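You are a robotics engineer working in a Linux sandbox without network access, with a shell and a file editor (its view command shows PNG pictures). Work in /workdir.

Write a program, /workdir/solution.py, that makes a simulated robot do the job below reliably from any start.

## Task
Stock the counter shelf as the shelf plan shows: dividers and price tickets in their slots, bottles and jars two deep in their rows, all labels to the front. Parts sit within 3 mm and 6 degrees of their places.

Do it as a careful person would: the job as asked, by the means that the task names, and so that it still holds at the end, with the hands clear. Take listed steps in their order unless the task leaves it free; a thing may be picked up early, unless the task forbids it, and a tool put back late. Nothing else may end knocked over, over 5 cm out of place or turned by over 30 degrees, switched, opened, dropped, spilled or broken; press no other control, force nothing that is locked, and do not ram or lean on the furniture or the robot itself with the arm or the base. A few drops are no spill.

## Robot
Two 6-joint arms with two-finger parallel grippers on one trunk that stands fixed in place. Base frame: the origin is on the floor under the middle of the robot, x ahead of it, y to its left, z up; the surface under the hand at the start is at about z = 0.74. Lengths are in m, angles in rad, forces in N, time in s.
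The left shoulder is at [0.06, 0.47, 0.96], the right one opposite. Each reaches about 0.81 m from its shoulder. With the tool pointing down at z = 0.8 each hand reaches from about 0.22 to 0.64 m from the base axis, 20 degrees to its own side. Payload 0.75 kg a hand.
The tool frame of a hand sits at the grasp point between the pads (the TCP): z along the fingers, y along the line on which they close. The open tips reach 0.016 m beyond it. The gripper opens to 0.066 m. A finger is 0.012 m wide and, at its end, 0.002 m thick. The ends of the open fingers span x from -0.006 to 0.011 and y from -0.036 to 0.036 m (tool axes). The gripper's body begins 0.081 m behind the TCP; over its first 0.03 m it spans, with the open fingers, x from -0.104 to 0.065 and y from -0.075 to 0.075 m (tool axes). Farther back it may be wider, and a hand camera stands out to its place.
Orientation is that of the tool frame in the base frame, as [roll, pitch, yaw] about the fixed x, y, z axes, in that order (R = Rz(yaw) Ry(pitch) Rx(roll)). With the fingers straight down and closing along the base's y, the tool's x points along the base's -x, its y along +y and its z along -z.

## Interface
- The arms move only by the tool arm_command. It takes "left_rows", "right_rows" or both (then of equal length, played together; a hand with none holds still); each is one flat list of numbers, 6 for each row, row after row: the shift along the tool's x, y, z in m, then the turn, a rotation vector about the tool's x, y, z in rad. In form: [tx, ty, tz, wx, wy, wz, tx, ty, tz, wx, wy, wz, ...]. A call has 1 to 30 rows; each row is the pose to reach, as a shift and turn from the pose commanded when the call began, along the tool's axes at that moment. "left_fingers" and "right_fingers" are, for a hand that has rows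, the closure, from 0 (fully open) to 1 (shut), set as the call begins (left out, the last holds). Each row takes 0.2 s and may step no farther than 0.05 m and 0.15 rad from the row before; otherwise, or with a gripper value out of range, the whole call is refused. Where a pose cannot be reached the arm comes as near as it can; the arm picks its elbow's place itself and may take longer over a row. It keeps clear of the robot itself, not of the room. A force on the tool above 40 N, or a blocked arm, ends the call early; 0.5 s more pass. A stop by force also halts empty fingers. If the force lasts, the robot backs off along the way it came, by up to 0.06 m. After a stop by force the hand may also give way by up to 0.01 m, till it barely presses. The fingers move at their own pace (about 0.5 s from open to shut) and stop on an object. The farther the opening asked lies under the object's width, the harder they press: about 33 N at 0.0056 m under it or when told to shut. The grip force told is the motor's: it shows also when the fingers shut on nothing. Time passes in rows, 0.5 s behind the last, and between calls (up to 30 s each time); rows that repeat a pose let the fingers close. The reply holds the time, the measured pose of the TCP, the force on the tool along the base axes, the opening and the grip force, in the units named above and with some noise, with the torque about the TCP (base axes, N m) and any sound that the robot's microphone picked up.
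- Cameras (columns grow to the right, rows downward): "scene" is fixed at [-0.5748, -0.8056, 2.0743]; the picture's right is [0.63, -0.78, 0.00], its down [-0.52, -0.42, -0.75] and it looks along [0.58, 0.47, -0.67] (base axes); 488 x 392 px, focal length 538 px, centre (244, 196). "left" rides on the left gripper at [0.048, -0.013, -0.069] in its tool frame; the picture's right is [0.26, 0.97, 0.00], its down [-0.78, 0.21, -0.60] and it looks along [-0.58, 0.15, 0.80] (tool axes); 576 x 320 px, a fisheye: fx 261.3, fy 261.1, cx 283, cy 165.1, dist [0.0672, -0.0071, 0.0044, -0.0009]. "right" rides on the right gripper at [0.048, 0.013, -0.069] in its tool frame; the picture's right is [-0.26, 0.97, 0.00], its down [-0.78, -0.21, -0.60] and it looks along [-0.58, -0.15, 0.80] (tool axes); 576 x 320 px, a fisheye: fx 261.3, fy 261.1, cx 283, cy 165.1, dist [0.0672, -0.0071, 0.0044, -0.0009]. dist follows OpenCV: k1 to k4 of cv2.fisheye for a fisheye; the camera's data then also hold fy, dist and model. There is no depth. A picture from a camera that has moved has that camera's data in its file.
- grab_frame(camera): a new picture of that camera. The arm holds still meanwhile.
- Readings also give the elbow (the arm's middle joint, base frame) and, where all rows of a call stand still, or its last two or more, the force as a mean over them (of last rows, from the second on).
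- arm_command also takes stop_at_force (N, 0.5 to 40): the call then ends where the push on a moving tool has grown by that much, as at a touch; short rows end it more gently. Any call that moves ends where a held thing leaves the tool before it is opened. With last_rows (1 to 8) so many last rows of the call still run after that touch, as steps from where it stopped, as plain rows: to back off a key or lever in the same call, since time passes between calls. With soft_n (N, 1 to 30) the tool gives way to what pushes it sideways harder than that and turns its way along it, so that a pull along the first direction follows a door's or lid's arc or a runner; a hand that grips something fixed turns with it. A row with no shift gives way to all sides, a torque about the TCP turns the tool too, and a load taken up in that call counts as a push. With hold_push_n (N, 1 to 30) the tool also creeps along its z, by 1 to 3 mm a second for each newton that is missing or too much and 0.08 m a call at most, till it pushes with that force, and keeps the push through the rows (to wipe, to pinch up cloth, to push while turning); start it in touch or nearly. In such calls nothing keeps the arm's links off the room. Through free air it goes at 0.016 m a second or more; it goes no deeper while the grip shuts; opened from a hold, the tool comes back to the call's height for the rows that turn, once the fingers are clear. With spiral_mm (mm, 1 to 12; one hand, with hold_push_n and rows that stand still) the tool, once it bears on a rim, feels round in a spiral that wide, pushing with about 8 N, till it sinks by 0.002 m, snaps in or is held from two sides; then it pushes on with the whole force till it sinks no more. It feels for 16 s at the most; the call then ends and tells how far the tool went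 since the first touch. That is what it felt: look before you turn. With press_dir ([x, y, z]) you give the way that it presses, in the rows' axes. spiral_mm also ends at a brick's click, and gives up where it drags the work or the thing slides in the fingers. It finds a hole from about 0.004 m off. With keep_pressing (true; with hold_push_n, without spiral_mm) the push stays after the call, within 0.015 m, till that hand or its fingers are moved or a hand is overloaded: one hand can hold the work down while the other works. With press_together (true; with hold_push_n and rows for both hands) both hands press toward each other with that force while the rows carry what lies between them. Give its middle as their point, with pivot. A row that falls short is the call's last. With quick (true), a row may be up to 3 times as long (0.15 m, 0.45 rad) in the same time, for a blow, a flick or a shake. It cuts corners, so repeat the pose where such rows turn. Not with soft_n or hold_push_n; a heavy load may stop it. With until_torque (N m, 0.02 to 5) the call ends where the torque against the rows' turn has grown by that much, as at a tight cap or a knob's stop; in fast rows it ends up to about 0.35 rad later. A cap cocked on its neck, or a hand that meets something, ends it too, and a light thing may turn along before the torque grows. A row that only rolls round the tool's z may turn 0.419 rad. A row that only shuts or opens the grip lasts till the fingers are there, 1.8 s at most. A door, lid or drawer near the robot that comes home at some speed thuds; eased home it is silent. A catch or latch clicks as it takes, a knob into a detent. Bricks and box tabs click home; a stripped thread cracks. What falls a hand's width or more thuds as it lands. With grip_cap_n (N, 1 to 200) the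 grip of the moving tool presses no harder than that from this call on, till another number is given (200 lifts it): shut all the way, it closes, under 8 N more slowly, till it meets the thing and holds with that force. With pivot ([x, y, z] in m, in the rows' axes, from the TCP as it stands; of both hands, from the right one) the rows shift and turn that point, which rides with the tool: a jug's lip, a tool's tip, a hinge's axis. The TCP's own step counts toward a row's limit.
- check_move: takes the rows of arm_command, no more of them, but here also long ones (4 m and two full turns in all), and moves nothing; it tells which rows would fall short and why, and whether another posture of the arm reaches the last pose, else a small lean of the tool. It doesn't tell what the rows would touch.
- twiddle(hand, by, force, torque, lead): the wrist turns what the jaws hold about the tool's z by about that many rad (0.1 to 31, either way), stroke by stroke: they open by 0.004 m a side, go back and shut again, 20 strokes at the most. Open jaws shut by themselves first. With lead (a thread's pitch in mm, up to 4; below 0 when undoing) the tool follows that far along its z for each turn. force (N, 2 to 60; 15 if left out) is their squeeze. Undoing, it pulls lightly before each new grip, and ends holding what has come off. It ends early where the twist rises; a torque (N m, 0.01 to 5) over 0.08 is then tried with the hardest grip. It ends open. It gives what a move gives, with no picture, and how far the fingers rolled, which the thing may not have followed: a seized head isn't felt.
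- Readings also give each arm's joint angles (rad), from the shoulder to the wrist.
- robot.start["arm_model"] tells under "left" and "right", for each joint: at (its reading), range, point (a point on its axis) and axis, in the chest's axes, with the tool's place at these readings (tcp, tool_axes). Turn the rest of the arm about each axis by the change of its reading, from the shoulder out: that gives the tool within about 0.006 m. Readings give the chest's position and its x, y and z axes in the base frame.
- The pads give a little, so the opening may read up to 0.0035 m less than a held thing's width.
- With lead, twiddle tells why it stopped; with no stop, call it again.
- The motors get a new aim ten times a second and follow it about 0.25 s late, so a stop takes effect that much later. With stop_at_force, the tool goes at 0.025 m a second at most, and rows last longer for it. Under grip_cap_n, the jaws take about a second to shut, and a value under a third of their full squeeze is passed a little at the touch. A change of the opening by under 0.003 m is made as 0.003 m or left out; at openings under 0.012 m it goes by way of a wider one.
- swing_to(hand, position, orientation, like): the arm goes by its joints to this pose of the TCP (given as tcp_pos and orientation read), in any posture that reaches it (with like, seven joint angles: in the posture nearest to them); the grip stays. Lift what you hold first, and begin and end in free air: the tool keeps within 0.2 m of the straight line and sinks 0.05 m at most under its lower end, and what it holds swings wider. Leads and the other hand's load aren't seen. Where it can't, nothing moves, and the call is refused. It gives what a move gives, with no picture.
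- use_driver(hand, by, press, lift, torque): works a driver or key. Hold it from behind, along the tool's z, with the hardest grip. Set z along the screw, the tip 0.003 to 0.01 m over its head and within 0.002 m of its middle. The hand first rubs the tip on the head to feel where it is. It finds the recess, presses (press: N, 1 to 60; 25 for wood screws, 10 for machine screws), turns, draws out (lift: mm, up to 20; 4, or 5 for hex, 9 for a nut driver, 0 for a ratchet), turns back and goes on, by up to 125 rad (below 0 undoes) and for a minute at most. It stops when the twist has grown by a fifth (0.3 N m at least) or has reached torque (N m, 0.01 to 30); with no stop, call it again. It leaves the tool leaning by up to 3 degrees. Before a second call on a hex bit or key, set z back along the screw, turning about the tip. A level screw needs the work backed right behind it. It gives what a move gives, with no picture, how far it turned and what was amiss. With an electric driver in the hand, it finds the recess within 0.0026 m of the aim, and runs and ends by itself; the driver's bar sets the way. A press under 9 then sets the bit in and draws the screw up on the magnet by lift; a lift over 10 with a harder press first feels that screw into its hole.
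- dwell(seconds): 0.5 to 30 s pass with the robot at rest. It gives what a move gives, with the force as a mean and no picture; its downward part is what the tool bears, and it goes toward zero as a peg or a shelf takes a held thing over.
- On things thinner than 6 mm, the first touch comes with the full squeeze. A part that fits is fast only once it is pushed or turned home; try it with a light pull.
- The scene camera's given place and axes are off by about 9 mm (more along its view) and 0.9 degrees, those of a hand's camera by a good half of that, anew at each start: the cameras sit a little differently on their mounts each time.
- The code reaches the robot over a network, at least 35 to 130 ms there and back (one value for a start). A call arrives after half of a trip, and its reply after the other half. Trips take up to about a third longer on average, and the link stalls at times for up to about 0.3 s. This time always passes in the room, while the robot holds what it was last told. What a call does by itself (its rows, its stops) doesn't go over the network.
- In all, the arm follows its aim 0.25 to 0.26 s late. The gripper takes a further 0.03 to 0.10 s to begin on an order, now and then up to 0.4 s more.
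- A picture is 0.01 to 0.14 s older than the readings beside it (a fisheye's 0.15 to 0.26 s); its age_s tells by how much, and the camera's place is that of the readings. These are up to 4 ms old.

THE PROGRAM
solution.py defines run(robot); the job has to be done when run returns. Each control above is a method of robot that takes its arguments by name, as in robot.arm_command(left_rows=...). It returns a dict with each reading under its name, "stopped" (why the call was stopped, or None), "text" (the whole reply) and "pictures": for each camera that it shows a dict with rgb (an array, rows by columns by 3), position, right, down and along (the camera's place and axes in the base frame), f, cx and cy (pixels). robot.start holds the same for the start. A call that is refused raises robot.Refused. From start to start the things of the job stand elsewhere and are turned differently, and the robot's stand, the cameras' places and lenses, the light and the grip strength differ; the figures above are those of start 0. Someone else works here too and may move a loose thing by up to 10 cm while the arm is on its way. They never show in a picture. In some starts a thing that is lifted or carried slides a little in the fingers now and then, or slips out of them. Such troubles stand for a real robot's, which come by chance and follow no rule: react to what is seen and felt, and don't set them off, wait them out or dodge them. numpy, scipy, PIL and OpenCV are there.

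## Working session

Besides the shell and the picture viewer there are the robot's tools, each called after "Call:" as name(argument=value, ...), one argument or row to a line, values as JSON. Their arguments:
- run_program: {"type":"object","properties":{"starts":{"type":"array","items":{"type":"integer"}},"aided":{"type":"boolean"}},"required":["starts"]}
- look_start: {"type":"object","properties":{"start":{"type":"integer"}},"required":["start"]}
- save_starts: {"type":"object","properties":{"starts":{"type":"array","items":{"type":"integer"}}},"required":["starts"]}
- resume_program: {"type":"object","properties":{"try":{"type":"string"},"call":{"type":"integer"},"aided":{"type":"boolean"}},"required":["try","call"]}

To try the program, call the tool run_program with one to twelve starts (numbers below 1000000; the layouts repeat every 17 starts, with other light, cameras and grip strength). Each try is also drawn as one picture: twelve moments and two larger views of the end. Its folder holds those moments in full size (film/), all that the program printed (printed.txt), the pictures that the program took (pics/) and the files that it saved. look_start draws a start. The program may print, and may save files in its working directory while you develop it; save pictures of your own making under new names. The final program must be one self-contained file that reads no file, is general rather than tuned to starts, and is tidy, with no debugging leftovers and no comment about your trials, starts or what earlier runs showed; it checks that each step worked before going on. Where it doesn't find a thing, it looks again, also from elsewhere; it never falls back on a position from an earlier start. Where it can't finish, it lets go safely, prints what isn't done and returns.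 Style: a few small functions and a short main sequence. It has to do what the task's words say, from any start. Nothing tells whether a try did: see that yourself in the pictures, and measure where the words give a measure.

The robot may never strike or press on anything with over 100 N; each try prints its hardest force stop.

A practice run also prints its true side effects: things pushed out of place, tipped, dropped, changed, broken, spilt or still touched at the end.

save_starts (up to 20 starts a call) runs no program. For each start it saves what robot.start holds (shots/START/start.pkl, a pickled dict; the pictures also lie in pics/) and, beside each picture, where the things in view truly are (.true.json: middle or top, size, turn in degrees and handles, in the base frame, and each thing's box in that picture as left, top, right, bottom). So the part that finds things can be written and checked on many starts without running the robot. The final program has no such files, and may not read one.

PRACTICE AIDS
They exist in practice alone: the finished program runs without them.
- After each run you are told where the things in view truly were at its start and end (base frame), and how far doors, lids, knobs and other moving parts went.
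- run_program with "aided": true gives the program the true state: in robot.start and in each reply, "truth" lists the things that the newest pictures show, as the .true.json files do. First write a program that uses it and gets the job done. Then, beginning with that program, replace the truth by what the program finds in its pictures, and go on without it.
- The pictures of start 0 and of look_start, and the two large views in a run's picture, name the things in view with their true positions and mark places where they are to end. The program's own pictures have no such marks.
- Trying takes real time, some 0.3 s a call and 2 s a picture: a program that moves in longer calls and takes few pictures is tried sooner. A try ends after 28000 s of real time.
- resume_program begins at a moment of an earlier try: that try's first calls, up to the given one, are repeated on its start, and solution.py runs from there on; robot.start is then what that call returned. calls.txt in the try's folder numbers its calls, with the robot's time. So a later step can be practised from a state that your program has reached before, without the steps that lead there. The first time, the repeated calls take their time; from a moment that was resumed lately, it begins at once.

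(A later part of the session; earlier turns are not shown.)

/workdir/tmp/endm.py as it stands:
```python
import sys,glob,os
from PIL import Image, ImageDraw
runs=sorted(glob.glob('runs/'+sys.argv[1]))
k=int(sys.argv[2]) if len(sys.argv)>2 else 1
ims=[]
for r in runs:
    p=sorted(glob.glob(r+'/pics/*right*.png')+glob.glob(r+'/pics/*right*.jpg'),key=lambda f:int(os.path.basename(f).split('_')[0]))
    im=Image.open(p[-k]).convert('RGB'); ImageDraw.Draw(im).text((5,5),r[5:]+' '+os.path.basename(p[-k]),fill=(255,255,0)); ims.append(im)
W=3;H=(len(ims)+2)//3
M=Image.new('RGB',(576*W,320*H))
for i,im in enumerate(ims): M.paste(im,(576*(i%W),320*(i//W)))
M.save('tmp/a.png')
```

Call:
run_program(
  starts=[306,307,308,309,310,311,312,313,314,315,316,317],
  aided=false,
)

```text
start 306: the program ran to its end; ended at 1860 s after 771 calls; force stops 0; side effects: none; picture: runs/040_start306/film.png
truly, at the start (base frame, m): shelf divider middle [0.411, 0.341, 0.778], turned 13.0 degrees; shelf divider middle [0.42, 0.304, 0.778], turned 13.0 degrees; shelf divider middle [0.429, 0.267, 0.778], turned 13.0 degrees; shelf divider middle [0.437, 0.23, 0.778], turned 13.0 degrees; herb price ticket middle [0.378, 0.078, 0.772], turned -98.0 degrees; cheese price ticket middle [0.366, -0.004, 0.772], turned -98.0 degrees; coriander price ticket middle [0.354, -0.087, 0.772], turned -98.0 degrees; tandoori price ticket middle [0.343, -0.169, 0.772], turned -98.0 degrees; coriander sauce bottle middle [0.619, 0.32, 0.842], turned -69.0 degrees; coriander sauce bottle middle [0.6, 0.247, 0.842], turned -114.0 degrees; coriander sauce bottle middle [0.692, 0.301, 0.842], turned -154.0 degrees; coriander sauce bottle middle [0.673, 0.228, 0.842], turned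 -84.0 degrees; herb dip jar middle [0.382, -0.296, 0.788], turned -136.0 degrees; tandoori dip jar middle [0.359, -0.377, 0.788], turned -91.0 degrees; cheese dip jar middle [0.464, -0.319, 0.788], turned -66.0 degrees; herb dip jar middle [0.441, -0.4, 0.788], turned -101.0 degrees
truly, at the end (base frame, m): shelf divider middle [0.52, 0.095, 0.788], turned 0.0 degrees; shelf divider middle [0.52, 0.015, 0.788], turned 0.0 degrees; shelf divider middle [0.52, -0.065, 0.788], turned 180.0 degrees; shelf divider middle [0.52, -0.145, 0.788], turned -180.0 degrees; herb price ticket middle [0.44, -0.105, 0.794], turned -90.0 degrees; cheese price ticket middle [0.44, -0.185, 0.794], turned -90.0 degrees; coriander price ticket middle [0.44, 0.095, 0.794], turned -90.0 degrees; tandoori price ticket middle [0.44, -0.025, 0.794], turned -90.0 degrees; coriander sauce bottle middle [0.554, 0.134, 0.868], turned -89.0 degrees; coriander sauce bottle middle [0.555, 0.055, 0.868], turned -90.0 degrees; coriander sauce bottle middle [0.484, 0.135, 0.868], turned -87.0 degrees; coriander sauce bottle middle [0.484, 0.054, 0.868], turned -89.0 degrees; herb dip jar middle [0.555, -0.106, 0.814], turned -90.0 degrees; tandoori dip jar middle [0.555, -0.025, 0.814], turned -91.0 degrees; cheese dip jar middle [0.556, -0.184, 0.814], turned -91.0 degrees; herb dip jar middle [0.485, -0.105, 0.814], turned -90.0 degrees

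start 307: the program ran to its end; ended at 2975 s after 1114 calls; force stops 0; side effects: none; picture: runs/040_start307/film.png
truly, at the start (base frame, m): shelf divider middle [0.355, 0.382, 0.778], turned 5.0 degrees; shelf divider middle [0.358, 0.345, 0.778], turned 5.0 degrees; shelf divider middle [0.361, 0.307, 0.778], turned 5.0 degrees; shelf divider middle [0.364, 0.269, 0.778], turned 5.0 degrees; herb price ticket middle [0.297, 0.141, 0.772], turned -91.0 degrees; cheese price ticket middle [0.295, 0.058, 0.772], turned -91.0 degrees; coriander price ticket middle [0.293, -0.025, 0.772], turned -91.0 degrees; tandoori price ticket middle [0.291, -0.108, 0.772], turned -91.0 degrees; coriander sauce bottle middle [0.583, 0.395, 0.842], turned -51.0 degrees; coriander sauce bottle middle [0.589, 0.32, 0.842], turned -96.0 degrees; coriander sauce bottle middle [0.659, 0.401, 0.842], turned -136.0 degrees; coriander sauce bottle middle [0.664, 0.325, 0.842], turned -66.0 degrees; herb dip jar middle [0.361, -0.272, 0.788], turned -126.0 degrees; tandoori dip jar middle [0.352, -0.355, 0.788], turned -81.0 degrees; cheese dip jar middle [0.445, -0.28, 0.788], turned -56.0 degrees; herb dip jar middle [0.436, -0.364, 0.788], turned -91.0 degrees
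truly, at the end (base frame, m): shelf divider middle [0.52, 0.145, 0.788], turned -180.0 degrees; shelf divider middle [0.52, 0.065, 0.788], turned -180.0 degrees; shelf divider middle [0.52, -0.015, 0.788], turned 0.0 degrees; shelf divider middle [0.52, -0.096, 0.788], turned -180.0 degrees; herb price ticket middle [0.44, -0.054, 0.794], turned -90.0 degrees; cheese price ticket middle [0.44, -0.134, 0.794], turned -90.0 degrees; coriander price ticket middle [0.44, 0.145, 0.794], turned -90.0 degrees; tandoori price ticket middle [0.44, 0.025, 0.794], turned -90.0 degrees; coriander sauce bottle middle [0.555, 0.105, 0.868], turned -90.0 degrees; coriander sauce bottle middle [0.555, 0.183, 0.868], turned -88.0 degrees; coriander sauce bottle middle [0.485, 0.104, 0.868], turned -90.0 degrees; coriander sauce bottle middle [0.485, 0.185, 0.868], turned -88.0 degrees; herb dip jar middle [0.554, -0.048, 0.814], turned -82.0 degrees; tandoori dip jar middle [0.555, 0.024, 0.814], turned -90.0 degrees; cheese dip jar middle [0.556, -0.134, 0.814], turned -90.0 degrees; herb dip jar middle [0.548, -0.053, 0.902], turned -88.0 degrees
the left arm has stopped: stopped in row 7 (left hand): the held thing left the tool; the commanded pose is now the measured one
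the right arm has stopped: stopped in row 16 (right hand): the held thing left the tool; the commanded pose is now the measured one
the right hand is held up by something
the right arm finds no clear way
the right arm finds no clear way
no hand can stand the tandoori jar up
Not done: 2 of the 6 jars.

start 308: the program ran to its end; ended at 2007 s after 802 calls; force stops 0; side effects: none; picture: runs/040_start308/film.png
truly, at the start (base frame, m): shelf divider middle [0.362, 0.271, 0.778], turned -6.0 degrees; shelf divider middle [0.358, 0.233, 0.778], turned -6.0 degrees; shelf divider middle [0.354, 0.195, 0.778], turned -6.0 degrees; shelf divider middle [0.35, 0.158, 0.778], turned -6.0 degrees; herb price ticket middle [0.359, -0.047, 0.772], turned -90.0 degrees; cheese price ticket middle [0.359, -0.13, 0.772], turned -90.0 degrees; coriander price ticket middle [0.358, -0.213, 0.772], turned -90.0 degrees; tandoori price ticket middle [0.358, -0.296, 0.772], turned -90.0 degrees; coriander sauce bottle middle [0.614, 0.132, 0.842], turned -22.0 degrees; coriander sauce bottle middle [0.656, 0.068, 0.842], turned -67.0 degrees; coriander sauce bottle middle [0.678, 0.173, 0.842], turned -107.0 degrees; coriander sauce bottle middle [0.72, 0.11, 0.842], turned -37.0 degrees; herb dip jar middle [0.405, -0.483, 0.788], turned -104.0 degrees; tandoori dip jar middle [0.427, -0.563, 0.788], turned -59.0 degrees; cheese dip jar middle [0.487, -0.46, 0.788], turned -34.0 degrees; herb dip jar middle [0.509, -0.541, 0.788], turned -69.0 degrees
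truly, at the end (base frame, m): shelf divider middle [0.52, -0.245, 0.788], turned -180.0 degrees; shelf divider middle [0.52, -0.165, 0.788], turned 180.0 degrees; shelf divider middle [0.52, -0.085, 0.788], turned 180.0 degrees; shelf divider middle [0.52, -0.005, 0.788], turned 0.0 degrees; herb price ticket middle [0.44, -0.205, 0.794], turned -90.0 degrees; cheese price ticket middle [0.44, -0.285, 0.794], turned -90.0 degrees; coriander price ticket middle [0.44, -0.005, 0.794], turned -90.0 degrees; tandoori price ticket middle [0.44, -0.125, 0.794], turned -90.0 degrees; coriander sauce bottle middle [0.555, -0.045, 0.868], turned -91.0 degrees; coriander sauce bottle middle [0.556, 0.035, 0.868], turned -91.0 degrees; coriander sauce bottle middle [0.485, -0.045, 0.868], turned -89.0 degrees; coriander sauce bottle middle [0.487, 0.035, 0.868], turned -90.0 degrees; herb dip jar middle [0.555, -0.206, 0.814], turned -91.0 degrees; tandoori dip jar middle [0.556, -0.124, 0.814], turned -89.0 degrees; cheese dip jar middle [0.555, -0.285, 0.814], turned -91.0 degrees; herb dip jar middle [0.485, -0.205, 0.814], turned -91.0 degrees

start 309: the program ran to its end; ended at 1820 s after 773 calls; force stops 0; side effects: none; picture: runs/040_start309/film.png
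truly, at the start (base frame, m): shelf divider middle [0.418, 0.458, 0.778], turned 0.0 degrees; shelf divider middle [0.417, 0.42, 0.778], turned 0.0 degrees; shelf divider middle [0.417, 0.382, 0.778], turned 0.0 degrees; shelf divider middle [0.417, 0.344, 0.778], turned 0.0 degrees; herb price ticket middle [0.308, 0.169, 0.772], turned -75.0 degrees; cheese price ticket middle [0.329, 0.088, 0.772], turned -75.0 degrees; coriander price ticket middle [0.35, 0.008, 0.772], turned -75.0 degrees; tandoori price ticket middle [0.371, -0.072, 0.772], turned -75.0 degrees; coriander sauce bottle middle [0.565, 0.456, 0.842], turned -63.0 degrees; coriander sauce bottle middle [0.555, 0.381, 0.842], turned -108.0 degrees; coriander sauce bottle middle [0.64, 0.446, 0.842], turned -148.0 degrees; coriander sauce bottle middle [0.63, 0.371, 0.842], turned -78.0 degrees; herb dip jar middle [0.407, -0.211, 0.788], turned -139.0 degrees; tandoori dip jar middle [0.379, -0.29, 0.788], turned -94.0 degrees; cheese dip jar middle [0.487, -0.238, 0.788], turned -69.0 degrees; herb dip jar middle [0.459, -0.318, 0.788], turned -104.0 degrees
truly, at the end (base frame, m): shelf divider middle [0.52, 0.035, 0.788], turned 0.0 degrees; shelf divider middle [0.521, -0.045, 0.788], turned 180.0 degrees; shelf divider middle [0.52, 0.115, 0.788], turned 0.0 degrees; shelf divider middle [0.52, 0.195, 0.788], turned 0.0 degrees; herb price ticket middle [0.44, -0.005, 0.794], turned -90.0 degrees; cheese price ticket middle [0.44, -0.084, 0.794], turned -90.0 degrees; coriander price ticket middle [0.44, 0.195, 0.794], turned -90.0 degrees; tandoori price ticket middle [0.44, 0.075, 0.794], turned -90.0 degrees; coriander sauce bottle middle [0.556, 0.235, 0.868], turned -91.0 degrees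; coriander sauce bottle middle [0.556, 0.155, 0.868], turned -90.0 degrees; coriander sauce bottle middle [0.484, 0.236, 0.868], turned -90.0 degrees; coriander sauce bottle middle [0.484, 0.156, 0.868], turned -88.0 degrees; herb dip jar middle [0.554, -0.006, 0.814], turned -91.0 degrees; tandoori dip jar middle [0.556, 0.076, 0.814], turned -90.0 degrees; cheese dip jar middle [0.557, -0.083, 0.814], turned -90.0 degrees; herb dip jar middle [0.485, -0.005, 0.814], turned -92.0 degrees
the left arm has stopped: stopped in row 5 (left hand): the held thing left the tool; the commanded pose is now the measured one

start 310: the program ran to its end; ended at 1837 s after 758 calls; force stops 0; side effects: none; picture: runs/040_start310/film.png
truly, at the start (base frame, m): shelf divider middle [0.391, 0.252, 0.778], turned 2.0 degrees; shelf divider middle [0.393, 0.214, 0.778], turned 2.0 degrees; shelf divider middle [0.394, 0.176, 0.778], turned 2.0 degrees; shelf divider middle [0.396, 0.138, 0.778], turned 2.0 degrees; herb price ticket middle [0.35, -0.027, 0.772], turned -89.0 degrees; cheese price ticket middle [0.351, -0.11, 0.772], turned -89.0 degrees; coriander price ticket middle [0.352, -0.193, 0.772], turned -89.0 degrees; tandoori price ticket middle [0.353, -0.276, 0.772], turned -89.0 degrees; coriander sauce bottle middle [0.565, 0.231, 0.842], turned -66.0 degrees; coriander sauce bottle middle [0.55, 0.156, 0.842], turned -111.0 degrees; coriander sauce bottle middle [0.639, 0.216, 0.842], turned -151.0 degrees; coriander sauce bottle middle [0.624, 0.142, 0.842], turned -81.0 degrees; herb dip jar middle [0.505, -0.405, 0.788], turned -143.0 degrees; tandoori dip jar middle [0.472, -0.482, 0.788], turned -98.0 degrees; cheese dip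 jar middle [0.583, -0.438, 0.788], turned -73.0 degrees; herb dip jar middle [0.55, -0.515, 0.788], turned -108.0 degrees
truly, at the end (base frame, m): shelf divider middle [0.57, -0.005, 0.788], turned 0.0 degrees; shelf divider middle [0.57, -0.085, 0.788], turned 180.0 degrees; shelf divider middle [0.57, -0.165, 0.788], turned 180.0 degrees; shelf divider middle [0.57, -0.245, 0.788], turned 180.0 degrees; herb price ticket middle [0.49, -0.205, 0.794], turned -90.0 degrees; cheese price ticket middle [0.49, -0.285, 0.794], turned -90.0 degrees; coriander price ticket middle [0.49, -0.005, 0.794], turned -90.0 degrees; tandoori price ticket middle [0.49, -0.125, 0.794], turned -90.0 degrees; coriander sauce bottle middle [0.605, 0.035, 0.868], turned -91.0 degrees; coriander sauce bottle middle [0.606, -0.046, 0.868], turned -90.0 degrees; coriander sauce bottle middle [0.535, 0.036, 0.868], turned -89.0 degrees; coriander sauce bottle middle [0.536, -0.045, 0.868], turned -91.0 degrees; herb dip jar middle [0.606, -0.205, 0.814], turned -91.0 degrees; tandoori dip jar middle [0.604, -0.124, 0.814], turned -90.0 degrees; cheese dip jar middle [0.604, -0.285, 0.814], turned -90.0 degrees; herb dip jar middle [0.535, -0.205, 0.814], turned -90.0 degrees

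start 311: the program ran to its end; ended at 1767 s after 754 calls; force stops 0; side effects: none; picture: runs/040_start311/film.png
truly, at the start (base frame, m): shelf divider middle [0.359, 0.473, 0.778], turned 14.0 degrees; shelf divider middle [0.368, 0.436, 0.778], turned 14.0 degrees; shelf divider middle [0.377, 0.399, 0.778], turned 14.0 degrees; shelf divider middle [0.386, 0.362, 0.778], turned 14.0 degrees; herb price ticket middle [0.331, 0.188, 0.772], turned -96.0 degrees; cheese price ticket middle [0.323, 0.105, 0.772], turned -96.0 degrees; coriander price ticket middle [0.314, 0.023, 0.772], turned -96.0 degrees; tandoori price ticket middle [0.306, -0.06, 0.772], turned -96.0 degrees; coriander sauce bottle middle [0.576, 0.44, 0.842], turned -78.0 degrees; coriander sauce bottle middle [0.546, 0.37, 0.842], turned -123.0 degrees; coriander sauce bottle middle [0.646, 0.41, 0.842], turned -163.0 degrees; coriander sauce bottle middle [0.616, 0.34, 0.842], turned -93.0 degrees; herb dip jar middle [0.382, -0.301, 0.788], turned -99.0 degrees; tandoori dip jar middle [0.412, -0.379, 0.788], turned -54.0 degrees; cheese dip jar middle [0.462, -0.27, 0.788], turned -29.0 degrees; herb dip jar middle [0.492, -0.349, 0.788], turned -64.0 degrees
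truly, at the end (base frame, m): shelf divider middle [0.52, 0.195, 0.788], turned -180.0 degrees; shelf divider middle [0.52, 0.115, 0.788], turned -180.0 degrees; shelf divider middle [0.52, 0.035, 0.788], turned -180.0 degrees; shelf divider middle [0.52, -0.045, 0.788], turned 0.0 degrees; herb price ticket middle [0.44, -0.005, 0.794], turned -90.0 degrees; cheese price ticket middle [0.44, -0.085, 0.794], turned -90.0 degrees; coriander price ticket middle [0.44, 0.195, 0.794], turned -90.0 degrees; tandoori price ticket middle [0.44, 0.075, 0.794], turned -90.0 degrees; coriander sauce bottle middle [0.556, 0.234, 0.868], turned -90.0 degrees; coriander sauce bottle middle [0.556, 0.155, 0.868], turned -90.0 degrees; coriander sauce bottle middle [0.485, 0.234, 0.868], turned -90.0 degrees; coriander sauce bottle middle [0.484, 0.155, 0.868], turned -90.0 degrees; herb dip jar middle [0.554, -0.004, 0.814], turned -90.0 degrees; tandoori dip jar middle [0.556, 0.076, 0.814], turned -90.0 degrees; cheese dip jar middle [0.556, -0.085, 0.814], turned -91.0 degrees; herb dip jar middle [0.486, -0.004, 0.814], turned -91.0 degrees

start 312: the program ran to its end; ended at 1811 s after 726 calls; force stops 0; side effects: none; picture: runs/040_start312/film.png
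truly, at the start (base frame, m): shelf divider middle [0.388, 0.369, 0.778], turned -24.0 degrees; shelf divider middle [0.373, 0.335, 0.778], turned -24.0 degrees; shelf divider middle [0.358, 0.3, 0.778], turned -24.0 degrees; shelf divider middle [0.343, 0.265, 0.778], turned -24.0 degrees; herb price ticket middle [0.362, 0.09, 0.772], turned -99.0 degrees; cheese price ticket middle [0.349, 0.008, 0.772], turned -99.0 degrees; coriander price ticket middle [0.336, -0.074, 0.772], turned -99.0 degrees; tandoori price ticket middle [0.322, -0.156, 0.772], turned -99.0 degrees; coriander sauce bottle middle [0.56, 0.379, 0.842], turned -74.0 degrees; coriander sauce bottle middle [0.536, 0.307, 0.842], turned -119.0 degrees; coriander sauce bottle middle [0.632, 0.354, 0.842], turned -159.0 degrees; coriander sauce bottle middle [0.608, 0.282, 0.842], turned -89.0 degrees; herb dip jar middle [0.438, -0.288, 0.788], turned -133.0 degrees; tandoori dip jar middle [0.419, -0.37, 0.788], turned -88.0 degrees; cheese dip jar middle [0.521, -0.308, 0.788], turned -63.0 degrees; herb dip jar middle [0.502, -0.39, 0.788], turned -98.0 degrees
truly, at the end (base frame, m): shelf divider middle [0.52, -0.095, 0.788], turned 180.0 degrees; shelf divider middle [0.52, -0.015, 0.788], turned 180.0 degrees; shelf divider middle [0.52, 0.065, 0.788], turned 180.0 degrees; shelf divider middle [0.52, 0.145, 0.788], turned 180.0 degrees; herb price ticket middle [0.44, -0.055, 0.794], turned -90.0 degrees; cheese price ticket middle [0.44, -0.135, 0.794], turned -90.0 degrees; coriander price ticket middle [0.44, 0.145, 0.794], turned -90.0 degrees; tandoori price ticket middle [0.44, 0.025, 0.794], turned -90.0 degrees; coriander sauce bottle middle [0.555, 0.185, 0.868], turned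 -91.0 degrees; coriander sauce bottle middle [0.555, 0.104, 0.868], turned -90.0 degrees; coriander sauce bottle middle [0.484, 0.184, 0.868], turned -90.0 degrees; coriander sauce bottle middle [0.485, 0.104, 0.868], turned -88.0 degrees; herb dip jar middle [0.556, -0.055, 0.814], turned -90.0 degrees; tandoori dip jar middle [0.555, 0.026, 0.814], turned -91.0 degrees; cheese dip jar middle [0.556, -0.135, 0.814], turned -95.0 degrees; herb dip jar middle [0.485, -0.057, 0.814], turned -90.0 degrees

start 313: the program ran to its end; ended at 2117 s after 876 calls; force stops 0; side effects: none; picture: runs/040_start313/film.png
truly, at the start (base frame, m): shelf divider middle [0.401, 0.286, 0.778], turned 15.0 degrees; shelf divider middle [0.411, 0.249, 0.778], turned 15.0 degrees; shelf divider middle [0.421, 0.212, 0.778], turned 15.0 degrees; shelf divider middle [0.431, 0.175, 0.778], turned 15.0 degrees; herb price ticket middle [0.408, 0.058, 0.772], turned -84.0 degrees; cheese price ticket middle [0.416, -0.025, 0.772], turned -84.0 degrees; coriander price ticket middle [0.425, -0.107, 0.772], turned -84.0 degrees; tandoori price ticket middle [0.433, -0.19, 0.772], turned -84.0 degrees; coriander sauce bottle middle [0.664, 0.286, 0.842], turned -41.0 degrees; coriander sauce bottle middle [0.683, 0.213, 0.842], turned -86.0 degrees; coriander sauce bottle middle [0.738, 0.305, 0.842], turned -126.0 degrees; coriander sauce bottle middle [0.757, 0.231, 0.842], turned -56.0 degrees; herb dip jar middle [0.47, -0.337, 0.788], turned -154.0 degrees; tandoori dip jar middle [0.423, -0.406, 0.788], turned -109.0 degrees; cheese dip jar middle [0.541, -0.384, 0.788], turned -84.0 degrees; herb dip jar middle [0.494, -0.454, 0.788], turned -119.0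 degrees
truly, at the end (base frame, m): shelf divider middle [0.57, 0.045, 0.788], turned -180.0 degrees; shelf divider middle [0.57, -0.035, 0.788], turned -180.0 degrees; shelf divider middle [0.57, -0.115, 0.788], turned 180.0 degrees; shelf divider middle [0.57, -0.195, 0.788], turned -180.0 degrees; herb price ticket middle [0.49, -0.155, 0.794], turned -90.0 degrees; cheese price ticket middle [0.49, -0.235, 0.794], turned -90.0 degrees; coriander price ticket middle [0.49, 0.045, 0.794], turned -90.0 degrees; tandoori price ticket middle [0.49, -0.075, 0.794], turned -90.0 degrees; coriander sauce bottle middle [0.607, 0.005, 0.868], turned -90.0 degrees; coriander sauce bottle middle [0.606, 0.085, 0.868], turned -89.0 degrees; coriander sauce bottle middle [0.536, 0.005, 0.868], turned -90.0 degrees; coriander sauce bottle middle [0.536, 0.084, 0.868], turned -90.0 degrees; herb dip jar middle [0.606, -0.156, 0.814], turned -90.0 degrees; tandoori dip jar middle [0.604, -0.075, 0.814], turned -89.0 degrees; cheese dip jar middle [0.607, -0.235, 0.814], turned -90.0 degrees; herb dip jar middle [0.535, -0.156, 0.814], turned -90.0 degrees

start 314: the program ran to its end; ended at 1793 s after 717 calls; force stops 0; side effects: none; picture: runs/040_start314/film.png
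truly, at the start (base frame, m): shelf divider middle [0.404, 0.333, 0.778], turned 12.0 degrees; shelf divider middle [0.412, 0.296, 0.778], turned 12.0 degrees; shelf divider middle [0.421, 0.258, 0.778], turned 12.0 degrees; shelf divider middle [0.429, 0.221, 0.778], turned 12.0 degrees; herb price ticket middle [0.38, 0.082, 0.772], turned -91.0 degrees; cheese price ticket middle [0.379, -0.001, 0.772], turned -91.0 degrees; coriander price ticket middle [0.378, -0.084, 0.772], turned -91.0 degrees; tandoori price ticket middle [0.376, -0.167, 0.772], turned -91.0 degrees; coriander sauce bottle middle [0.6, 0.35, 0.842], turned -61.0 degrees; coriander sauce bottle middle [0.592, 0.275, 0.842], turned -106.0 degrees; coriander sauce bottle middle [0.676, 0.342, 0.842], turned -146.0 degrees; coriander sauce bottle middle [0.667, 0.267, 0.842], turned -76.0 degrees; herb dip jar middle [0.405, -0.31, 0.788], turned -139.0 degrees; tandoori dip jar middle [0.379, -0.389, 0.788], turned -94.0 degrees; cheese dip jar middle [0.486, -0.337, 0.788], turned -69.0 degrees; herb dip jar middle [0.459, -0.417, 0.788], turned -104.0 degrees
truly, at the end (base frame, m): shelf divider middle [0.57, 0.095, 0.788], turned -180.0 degrees; shelf divider middle [0.57, 0.015, 0.788], turned 0.0 degrees; shelf divider middle [0.57, -0.065, 0.788], turned 180.0 degrees; shelf divider middle [0.57, -0.145, 0.788], turned 180.0 degrees; herb price ticket middle [0.49, -0.105, 0.794], turned -90.0 degrees; cheese price ticket middle [0.49, -0.185, 0.794], turned -90.0 degrees; coriander price ticket middle [0.49, 0.095, 0.794], turned -90.0 degrees; tandoori price ticket middle [0.49, -0.025, 0.794], turned -90.0 degrees; coriander sauce bottle middle [0.606, 0.135, 0.868], turned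 -91.0 degrees; coriander sauce bottle middle [0.607, 0.055, 0.868], turned -90.0 degrees; coriander sauce bottle middle [0.536, 0.134, 0.868], turned -89.0 degrees; coriander sauce bottle middle [0.534, 0.054, 0.868], turned -90.0 degrees; herb dip jar middle [0.605, -0.105, 0.814], turned -89.0 degrees; tandoori dip jar middle [0.606, -0.024, 0.814], turned -90.0 degrees; cheese dip jar middle [0.605, -0.184, 0.814], turned -90.0 degrees; herb dip jar middle [0.535, -0.106, 0.814], turned -90.0 degrees

start 315: the program ran to its end; ended at 2241 s after 909 calls; force stops 0; side effects: none; picture: runs/040_start315/film.png
truly, at the start (base frame, m): shelf divider middle [0.404, 0.447, 0.778], turned -34.0 degrees; shelf divider middle [0.383, 0.415, 0.778], turned -34.0 degrees; shelf divider middle [0.362, 0.384, 0.778], turned -34.0 degrees; shelf divider middle [0.34, 0.352, 0.778], turned -34.0 degrees; herb price ticket middle [0.313, 0.167, 0.772], turned -81.0 degrees; cheese price ticket middle [0.327, 0.085, 0.772], turned -81.0 degrees; coriander price ticket middle [0.34, 0.003, 0.772], turned -81.0 degrees; tandoori price ticket middle [0.354, -0.079, 0.772], turned -81.0 degrees; coriander sauce bottle middle [0.605, 0.354, 0.842], turned -20.0 degrees; coriander sauce bottle middle [0.649, 0.292, 0.842], turned -65.0 degrees; coriander sauce bottle middle [0.667, 0.398, 0.842], turned -105.0 degrees; coriander sauce bottle middle [0.711, 0.336, 0.842], turned -35.0 degrees; herb dip jar middle [0.385, -0.204, 0.788], turned -143.0 degrees; tandoori dip jar middle [0.352, -0.281, 0.788], turned -98.0 degrees; cheese dip jar middle [0.463, -0.237, 0.788], turned -73.0 degrees; herb dip jar middle [0.431, -0.314, 0.788], turned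 -108.0 degrees
truly, at the end (base frame, m): shelf divider middle [0.52, -0.045, 0.788], turned 0.0 degrees; shelf divider middle [0.52, 0.035, 0.788], turned -180.0 degrees; shelf divider middle [0.52, 0.115, 0.788], turned -180.0 degrees; shelf divider middle [0.52, 0.195, 0.788], turned -180.0 degrees; herb price ticket middle [0.44, -0.005, 0.794], turned -90.0 degrees; cheese price ticket middle [0.44, -0.084, 0.794], turned -90.0 degrees; coriander price ticket middle [0.44, 0.195, 0.794], turned -90.0 degrees; tandoori price ticket middle [0.44, 0.075, 0.794], turned -90.0 degrees; coriander sauce bottle middle [0.556, 0.156, 0.868], turned -92.0 degrees; coriander sauce bottle middle [0.556, 0.234, 0.868], turned -92.0 degrees; coriander sauce bottle middle [0.484, 0.155, 0.868], turned -89.0 degrees; coriander sauce bottle middle [0.484, 0.236, 0.868], turned -90.0 degrees; herb dip jar middle [0.485, -0.004, 0.814], turned -91.0 degrees; tandoori dip jar middle [0.555, 0.075, 0.814], turned -91.0 degrees; cheese dip jar middle [0.557, -0.084, 0.814], turned -90.0 degrees; herb dip jar middle [0.556, -0.004, 0.814], turned -89.0 degrees
the right arm has stopped: stopped in row 5 (right hand): the held thing left the tool; the commanded pose is now the measured one
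no hand can stand the herb jar up
no hand can stand the herb jar up
the herb jar is not seen where it should be

start 316: the program ran to its end; ended at 2296 s after 927 calls; force stops 0; side effects: none; picture: runs/040_start316/film.png
truly, at the start (base frame, m): shelf divider middle [0.477, 0.423, 0.778], turned -16.0 degrees; shelf divider middle [0.466, 0.387, 0.778], turned -16.0 degrees; shelf divider middle [0.455, 0.35, 0.778], turned -16.0 degrees; shelf divider middle [0.445, 0.314, 0.778], turned -16.0 degrees; herb price ticket middle [0.444, 0.184, 0.772], turned -87.0 degrees; cheese price ticket middle [0.449, 0.102, 0.772], turned -87.0 degrees; coriander price ticket middle [0.454, 0.019, 0.772], turned -87.0 degrees; tandoori price ticket middle [0.459, -0.064, 0.772], turned -87.0 degrees; coriander sauce bottle middle [0.748, 0.378, 0.842], turned -58.0 degrees; coriander sauce bottle middle [0.744, 0.302, 0.842], turned -103.0 degrees; coriander sauce bottle middle [0.824, 0.374, 0.842], turned -143.0 degrees; coriander sauce bottle middle [0.82, 0.298, 0.842], turned -73.0 degrees; herb dip jar middle [0.486, -0.253, 0.788], turned -127.0 degrees; tandoori dip jar middle [0.476, -0.337, 0.788], turned -82.0 degrees; cheese dip jar middle [0.57, -0.264, 0.788], turned -57.0 degrees; herb dip jar middle [0.56, -0.347, 0.788], turned -92.0 degrees
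truly, at the end (base frame, m): shelf divider middle [0.62, -0.095, 0.788], turned 180.0 degrees; shelf divider middle [0.62, -0.015, 0.788], turned 180.0 degrees; shelf divider middle [0.62, 0.065, 0.788], turned 0.0 degrees; shelf divider middle [0.62, 0.145, 0.788], turned 180.0 degrees; herb price ticket middle [0.54, -0.055, 0.794], turned -90.0 degrees; cheese price ticket middle [0.54, -0.135, 0.794], turned -90.0 degrees; coriander price ticket middle [0.54, 0.145, 0.794], turned -90.0 degrees; tandoori price ticket middle [0.54, 0.025, 0.794], turned -90.0 degrees; coriander sauce bottle middle [0.656, 0.184, 0.868], turned -90.0 degrees; coriander sauce bottle middle [0.655, 0.105, 0.868], turned -89.0 degrees; coriander sauce bottle middle [0.586, 0.184, 0.868], turned -89.0 degrees; coriander sauce bottle middle [0.585, 0.105, 0.868], turned -90.0 degrees; herb dip jar middle [0.656, -0.054, 0.814], turned -89.0 degrees; tandoori dip jar middle [0.655, 0.024, 0.814], turned -90.0 degrees; cheese dip jar middle [0.655, -0.135, 0.814], turned -92.0 degrees; herb dip jar middle [0.585, -0.055, 0.814], turned -89.0 degrees
the right arm has stopped: out of reach

start 317: the program ran to its end; ended at 2267 s after 913 calls; force stops 0; side effects: none; picture: runs/040_start317/film.png
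truly, at the start (base frame, m): shelf divider middle [0.54, 0.442, 0.778], turned -1.0 degrees; shelf divider middle [0.54, 0.404, 0.778], turned -1.0 degrees; shelf divider middle [0.54, 0.366, 0.778], turned -1.0 degrees; shelf divider middle [0.539, 0.328, 0.778], turned -1.0 degrees; herb price ticket middle [0.467, 0.182, 0.772], turned -92.0 degrees; cheese price ticket middle [0.463, 0.099, 0.772], turned -92.0 degrees; coriander price ticket middle [0.459, 0.016, 0.772], turned -92.0 degrees; tandoori price ticket middle [0.456, -0.067, 0.772], turned -92.0 degrees; coriander sauce bottle middle [0.711, 0.402, 0.842], turned -76.0 degrees; coriander sauce bottle middle [0.684, 0.331, 0.842], turned -121.0 degrees; coriander sauce bottle middle [0.782, 0.375, 0.842], turned -161.0 degrees; coriander sauce bottle middle [0.755, 0.304, 0.842], turned -91.0 degrees; herb dip jar middle [0.497, -0.273, 0.788], turned -136.0 degrees; tandoori dip jar middle [0.473, -0.353, 0.788], turned -91.0 degrees; cheese dip jar middle [0.578, -0.296, 0.788], turned -66.0 degrees; herb dip jar middle [0.555, -0.377, 0.788], turned -101.0 degrees
truly, at the end (base frame, m): shelf divider middle [0.62, -0.015, 0.788], turned -180.0 degrees; shelf divider middle [0.62, -0.095, 0.788], turned -180.0 degrees; shelf divider middle [0.62, 0.065, 0.788], turned 0.0 degrees; shelf divider middle [0.62, 0.145, 0.788], turned 0.0 degrees; herb price ticket middle [0.54, -0.055, 0.794], turned -90.0 degrees; cheese price ticket middle [0.54, -0.135, 0.794], turned -90.0 degrees; coriander price ticket middle [0.54, 0.145, 0.794], turned -90.0 degrees; tandoori price ticket middle [0.54, 0.025, 0.794], turned -90.0 degrees; coriander sauce bottle middle [0.656, 0.184, 0.868], turned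 -93.0 degrees; coriander sauce bottle middle [0.655, 0.104, 0.868], turned -90.0 degrees; coriander sauce bottle middle [0.586, 0.185, 0.868], turned -89.0 degrees; coriander sauce bottle middle [0.584, 0.105, 0.868], turned -90.0 degrees; herb dip jar middle [0.655, -0.055, 0.814], turned -90.0 degrees; tandoori dip jar middle [0.656, 0.025, 0.814], turned -92.0 degrees; cheese dip jar middle [0.656, -0.135, 0.814], turned -90.0 degrees; herb dip jar middle [0.585, -0.054, 0.814], turned -90.0 degrees
```

```bash
cd /workdir && ls runs/040_start307 runs/040_start307/film && cat runs/040_start307/printed.txt && wc -l runs/040_start307/calls.txt && ls runs/040_start307/pics | wc -l; cmp solution.py tmp/final_040.py && echo same
```

```text
runs/040_start307:
calls.txt
film
film.png
pics
printed.txt
solution.py

runs/040_start307/film:
00_0s.png
01_61s.png
02_163s.png
03_266s.png
04_416s.png
05_785s.png
06_974s.png
07_1344s.png
08_1660s.png
09_2049s.png
10_2803s.png
11_2975s.png
the left arm has stopped: stopped in row 7 (left hand): the held thing left the tool; the commanded pose is now the measured one
the right arm has stopped: stopped in row 16 (right hand): the held thing left the tool; the commanded pose is now the measured one
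the right hand is held up by something
the right arm finds no clear way
the right arm finds no clear way
no hand can stand the tandoori jar up
Not done: 2 of the 6 jars.
1114 runs/040_start307/calls.txt
618
same
```

View /workdir/runs/040_start307/film.png

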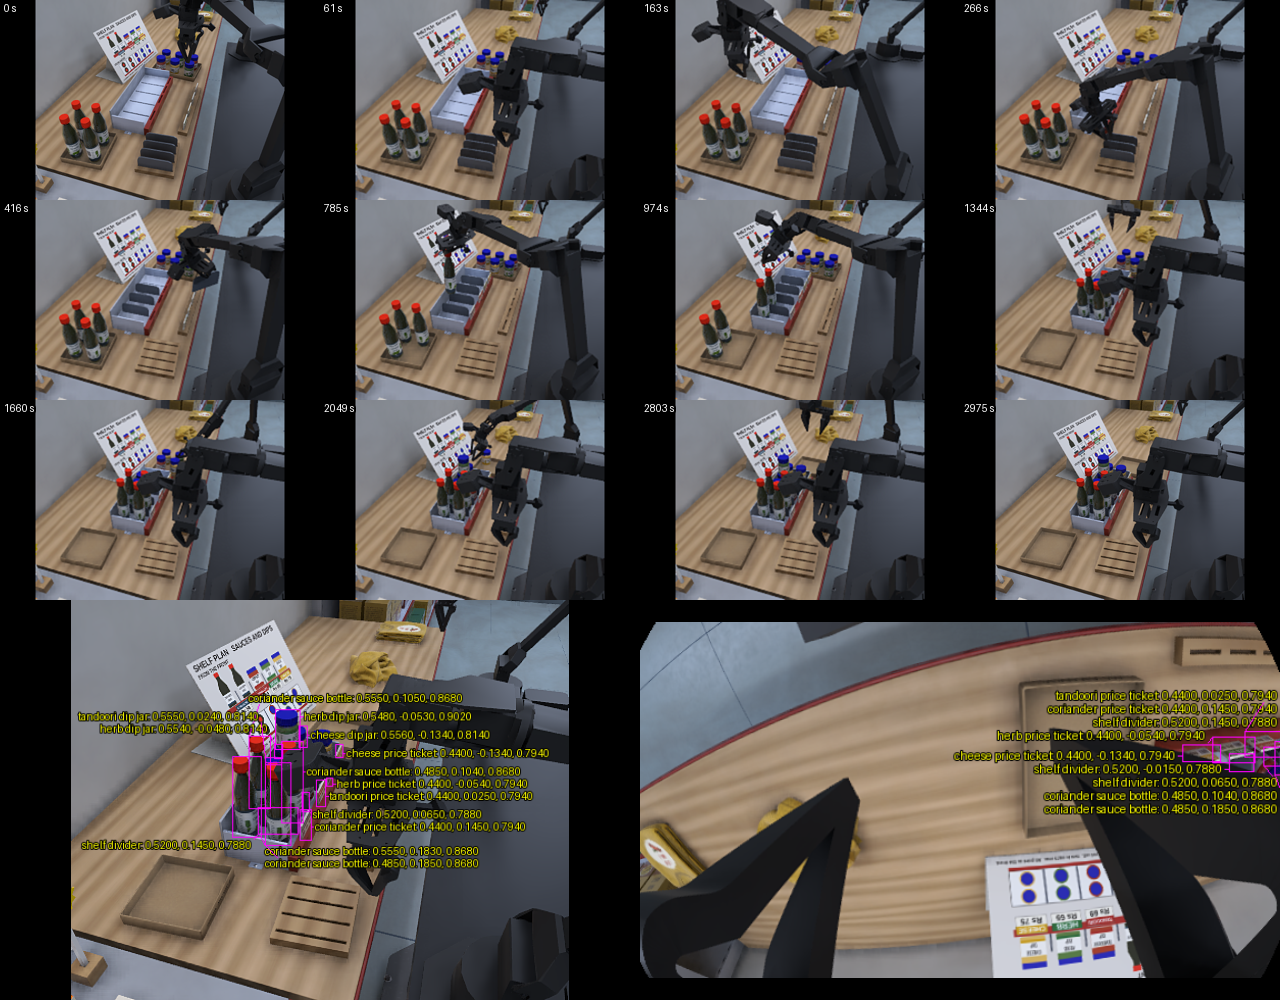

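```bash
cd /workdir && export OMP_NUM_THREADS=1 OPENBLAS_NUM_THREADS=1 && (timeout 300 python3 tmp/m7.py '040_start*' > tmp/m7_040.txt 2>&1 &) ; timeout 100 python3 tmp/endm.py '040_start*' 1; awk 'NR>=560' runs/040_start307/calls.txt | cut -c1-110 | awk 'NR%1==0' | head -5; sed -n 1820,2042p solution.py
```

```text
560 1295.1 s arm_command
561 1295.2 s grab_frame
562 1295.3 s grab_frame
563 1297.0 s arm_command
564 1299.2 s arm_command
    tools = pose(place[:3, 3] + .002 * Z + (R[:, :, 2] - Z) * thing.HEIGHT, R) @ inv(arm.hold)
    leans = arm.joints(np.array([tools, lifted(thing, tools)]))[..., 1].min(0)
    unfit = (strain(arm, tools, thing, FIXTURES + scene.goods(thing)) > 1) | (arm.overload(arm.q, thing) > 0) & (leans < arm.target[1] - .01)
    wrong = abs(wrap(yaw_of(inv(place) @ thing.T) + swing))
    return tools[np.argmin(np.where(unfit, 9 + abs(swing) - as_it_hangs, wrong + .04 * as_it_hangs))]


def set_down(scene, arm, place):
    """Stand a container on a place."""
    thing = arm.load
    carry(scene, arm, lifted(thing, place))
    standing = place @ inv(arm.hold)
    read_label(scene, thing, inspect(scene, arm, place, (standing, backed_off(standing))))
    lower(arm, standing_pose(scene, arm, place))


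def put_away(scene, arm):
    """Give up on a load: bring it over its place if that can be done, lower it till it bears, and let go."""
    thing = arm.load
    with suppress(Trouble):
        carry(scene, arm, lifted(thing, thing.target))
    while arm.T[2, 3] < arm.tool(arm.target)[2, 3] + .01:
        arm.line(shifted(arm.tool(arm.target), -.006 * Z), .003)
    release(arm)


# ---------------------------------------------------------------- the job

ROUNDS, STEPS_PER_THING, PATIENCE = 3, 7, 3


def next_place(scene, thing):
    free = scene.free_places(thing)
    if not free:
        raise Trouble(f'no place is free for the {thing}')
    return free[0]


def look_closely(scene, thing):
    """Fit a standing container and read its label, from as many sides as it takes."""
    arm = scene.nearest(thing.T[:3, 3])
    scene.park(arm.other)
    for toward in (-1, 0, .6), (-.7, -.7, .6), (-.7, .7, .6):
        if not thing.label_read and arm.face(thing.marks(), toward, .1 + thing.HEIGHT / 2, scene.obstacles(arm)):
            views = [arm.look()]
            refine(scene, thing, views)
            read_label(scene, thing, views)


def overviews(scene, arm):
    """Pictures of this arm's half of the shelf, from several sides."""
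    views, marks = [], lattice((0, DEPTH / 2, DEPTH), np.linspace(-.06, .19, 6) * arm.side, (.82, .9))
    scene.park(arm.other)
    for toward in (-.7, 0, 1), (0, 0, 1), (-.3, .8 * arm.side, 1), (-1, -.5 * arm.side, .8):
        if arm.face(marks, toward, .24, scene.obstacles(arm)):
            views.append(scene.anchored(arm.look()))
    return views


def measure(scene, thing, views):
    """Fit a thing on the shelf afresh and read its label again, if enough of it shows."""
    put = thing.T
    if sum(len(thing.visible_edges(view, put, UNDERFOOT + scene.goods(thing))) for view in views) > 30:
        refine(scene, thing, views)
        if isinstance(thing, Container):
            thing.label_read &= thing.off(put) < 1.4
            read_label(scene, thing, views)


def move_plate(scene, thing):
    """Bring a divider or a ticket into its slot. Tells whether it sits there."""
    thing.target = next_place(scene, thing)
    if scene.holder(thing) or thing.off(thing.target) > 1:
        arm, grasp, passes = plan_plate(scene, thing, thing.target)
        if not arm.load:
            pick(scene, arm, thing, grasp)
        for left in reversed(range(passes)):
            hand_over(scene, scene.holder(thing), thing.target, left)
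        insert(scene, scene.holder(thing), thing.target)
    return thing.off(thing.target) <= 1


def stands_right(scene, thing):
    """Whether a container stands well within what is allowed; less is asked for with each try at its place."""
    return thing.label_read and thing.off(next_place(scene, thing)) < min(.6 + .07 * thing.tries, .9)


def move_container(scene, thing):
    """Take a bottle or a jar one move toward its place. Tells whether it stands there as well as the arms can stand it;
    that is measured at once, since its neighbours will hem it in."""
    if not scene.holder(thing):
        if not thing.label_read:
            look_closely(scene, thing)
        if stands_right(scene, thing):
            return True
        try:
            arm, grasp, thing.target = plan_container(scene, thing, next_place(scene, thing))
        except Trouble:
            if thing.label_read and thing.off(next_place(scene, thing)) < 2:
                return True
            raise
        scene.vacate(thing)
        pick(scene, arm, thing, grasp)
    arm = scene.holder(thing)
    set_down(scene, arm, thing.target)
    views = look_again(scene, thing, arm)
    refine(scene, thing, views)
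    read_label(scene, thing, views)
    if thing.off(next_place(scene, thing)) < 2:
        thing.tries += 1
        measure(scene, thing, overviews(scene, scene.arms[0 if thing.T[1, 3] > .04 else 1]))
    return stands_right(scene, thing)


def stand_up(scene, thing):
    """Stand a container that has fallen over on a free spot and see how high it stands; from there it goes on like any other."""
    if not scene.holder(thing):
        arm, grasp, thing.target = plan_standing_up(scene, thing)
        pick(scene, arm, thing, grasp)
    arm = scene.holder(thing)
    set_down(scene, arm, thing.target)
    scene.things[scene.things.index(thing)] = standing = thing.kind(thing.T, thing.name)
    standing.T = best_pose(scene, standing, look_again(scene, standing, arm), thing.T, UP_OR_DOWN_TWISTS, standing.HELD)


def get_clear(scene, arm):
    """Bring a hand that may be in touch with something into free air. A hand that has lost its load opens."""
    if arm.load and not arm.holds(arm.load):
        arm.load = None
    if arm.load:
        arm.rise(max(arm.load.SHELVED + arm.load.LIFT - arm.load.T[2, 3], .015 * arm.stopped))
    elif arm.stopped or arm.clearance(arm.q, arm.opening, scene.goods()) < .008:
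        arm.grip(min(arm.opening + .016, OPEN))
        arm.line(arm.drawn_in(backed_off(arm.tool(arm.target)), .604), .008)
    if arm.adrift:
        arm.steady()


def recover(scene, thing, give_up):
    """After a step that did not work: keep the thing in the hand, or else count it as lost, so that it is looked for again."""
    for arm in sorted(scene.arms, key=lambda arm: arm.load is not None):
        with suppress(Trouble):
            get_clear(scene, arm)
            if arm.load and give_up:
                put_away(scene, arm)
    for arm in scene.arms * 2:
        if not arm.load:
            with suppress(Trouble):
                get_clear(scene, arm)
                scene.park(arm)
    if thing and not scene.holder(thing):
        scene.lose(thing)


def next_thing(scene, kind, failures):
    """What is in a hand, else what is on the shelf but not yet right, else the front one in the supply; another after failures.
    A jar that would stand in the way of another waits."""
    waiting = sorted(scene.unstocked(kind), key=lambda thing: thing.T[0, 3] - on_shelf(thing.T))
    choice = ([thing for thing in waiting if scene.holder(thing)]
              or [thing for thing in waiting if kind is not Jar or not any(shuts_out(scene, thing, other) for other in waiting)] or waiting)
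    return choice[failures // 2 % len(choice)] if choice else None


def stock(scene, kind):
    """Bring the things of one kind to their places, trying again in other ways whatever does not work."""
    failures = 0
    for steps_left in reversed(range(kind.COUNT * STEPS_PER_THING)):
        thing = None
        try:
            if not any(arm.load for arm in scene.arms) and (failures or not scene.unstocked(kind)):
                scene.search(kind)
            thing = next_thing(scene, kind, failures)
            if thing is None or failures > 2 * PATIENCE:
                return
            thing.failures = failures
            if isinstance(thing, Fallen):
                stand_up(scene, thing)
            else:
                thing.stocked = move_plate(scene, thing) if isinstance(thing, Plate) else move_container(scene, thing)
            failures *= not thing.stocked
        except Trouble as trouble:
            print(trouble)
            failures += 1
            recover(scene, thing, failures > PATIENCE or not steps_left)


def review(scene):
    """Look over the whole shelf; what is not well in its place has to be stocked again."""
    views = [view for arm in scene.arms for view in overviews(scene, arm)]
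    for thing in scene.known((Ticket, Container)):
        if thing.stocked:
            try:
                measure(scene, thing, views)
                thing.stocked = min(map(thing.off, thing.places())) < .8
            except Trouble:
                scene.lose(thing)


def shortfall(scene, kind):
    return kind.COUNT - sum(thing.stocked and min(map(thing.off, thing.places())) <= 1 for thing in scene.known(kind))


def run(robot):
    scene = Scene(robot)
    try:
        scene.prepare()
        for kind in KINDS:
            scene.search(kind)
        for rounds_left in reversed(range(ROUNDS)):
            for kind in KINDS:
                stock(scene, kind)
            if rounds_left:
                review(scene)
            if not any(shortfall(scene, kind) for kind in KINDS):
                break
        for arm in scene.arms:
            scene.park(arm)
    except Trouble as trouble:
        print(trouble)
        recover(scene, None, True)
    for kind in KINDS:
        if shortfall(scene, kind):
            print(f'Not done: {shortfall(scene, kind)} of the {kind.COUNT} {kind.__name__.lower()}s.')
```

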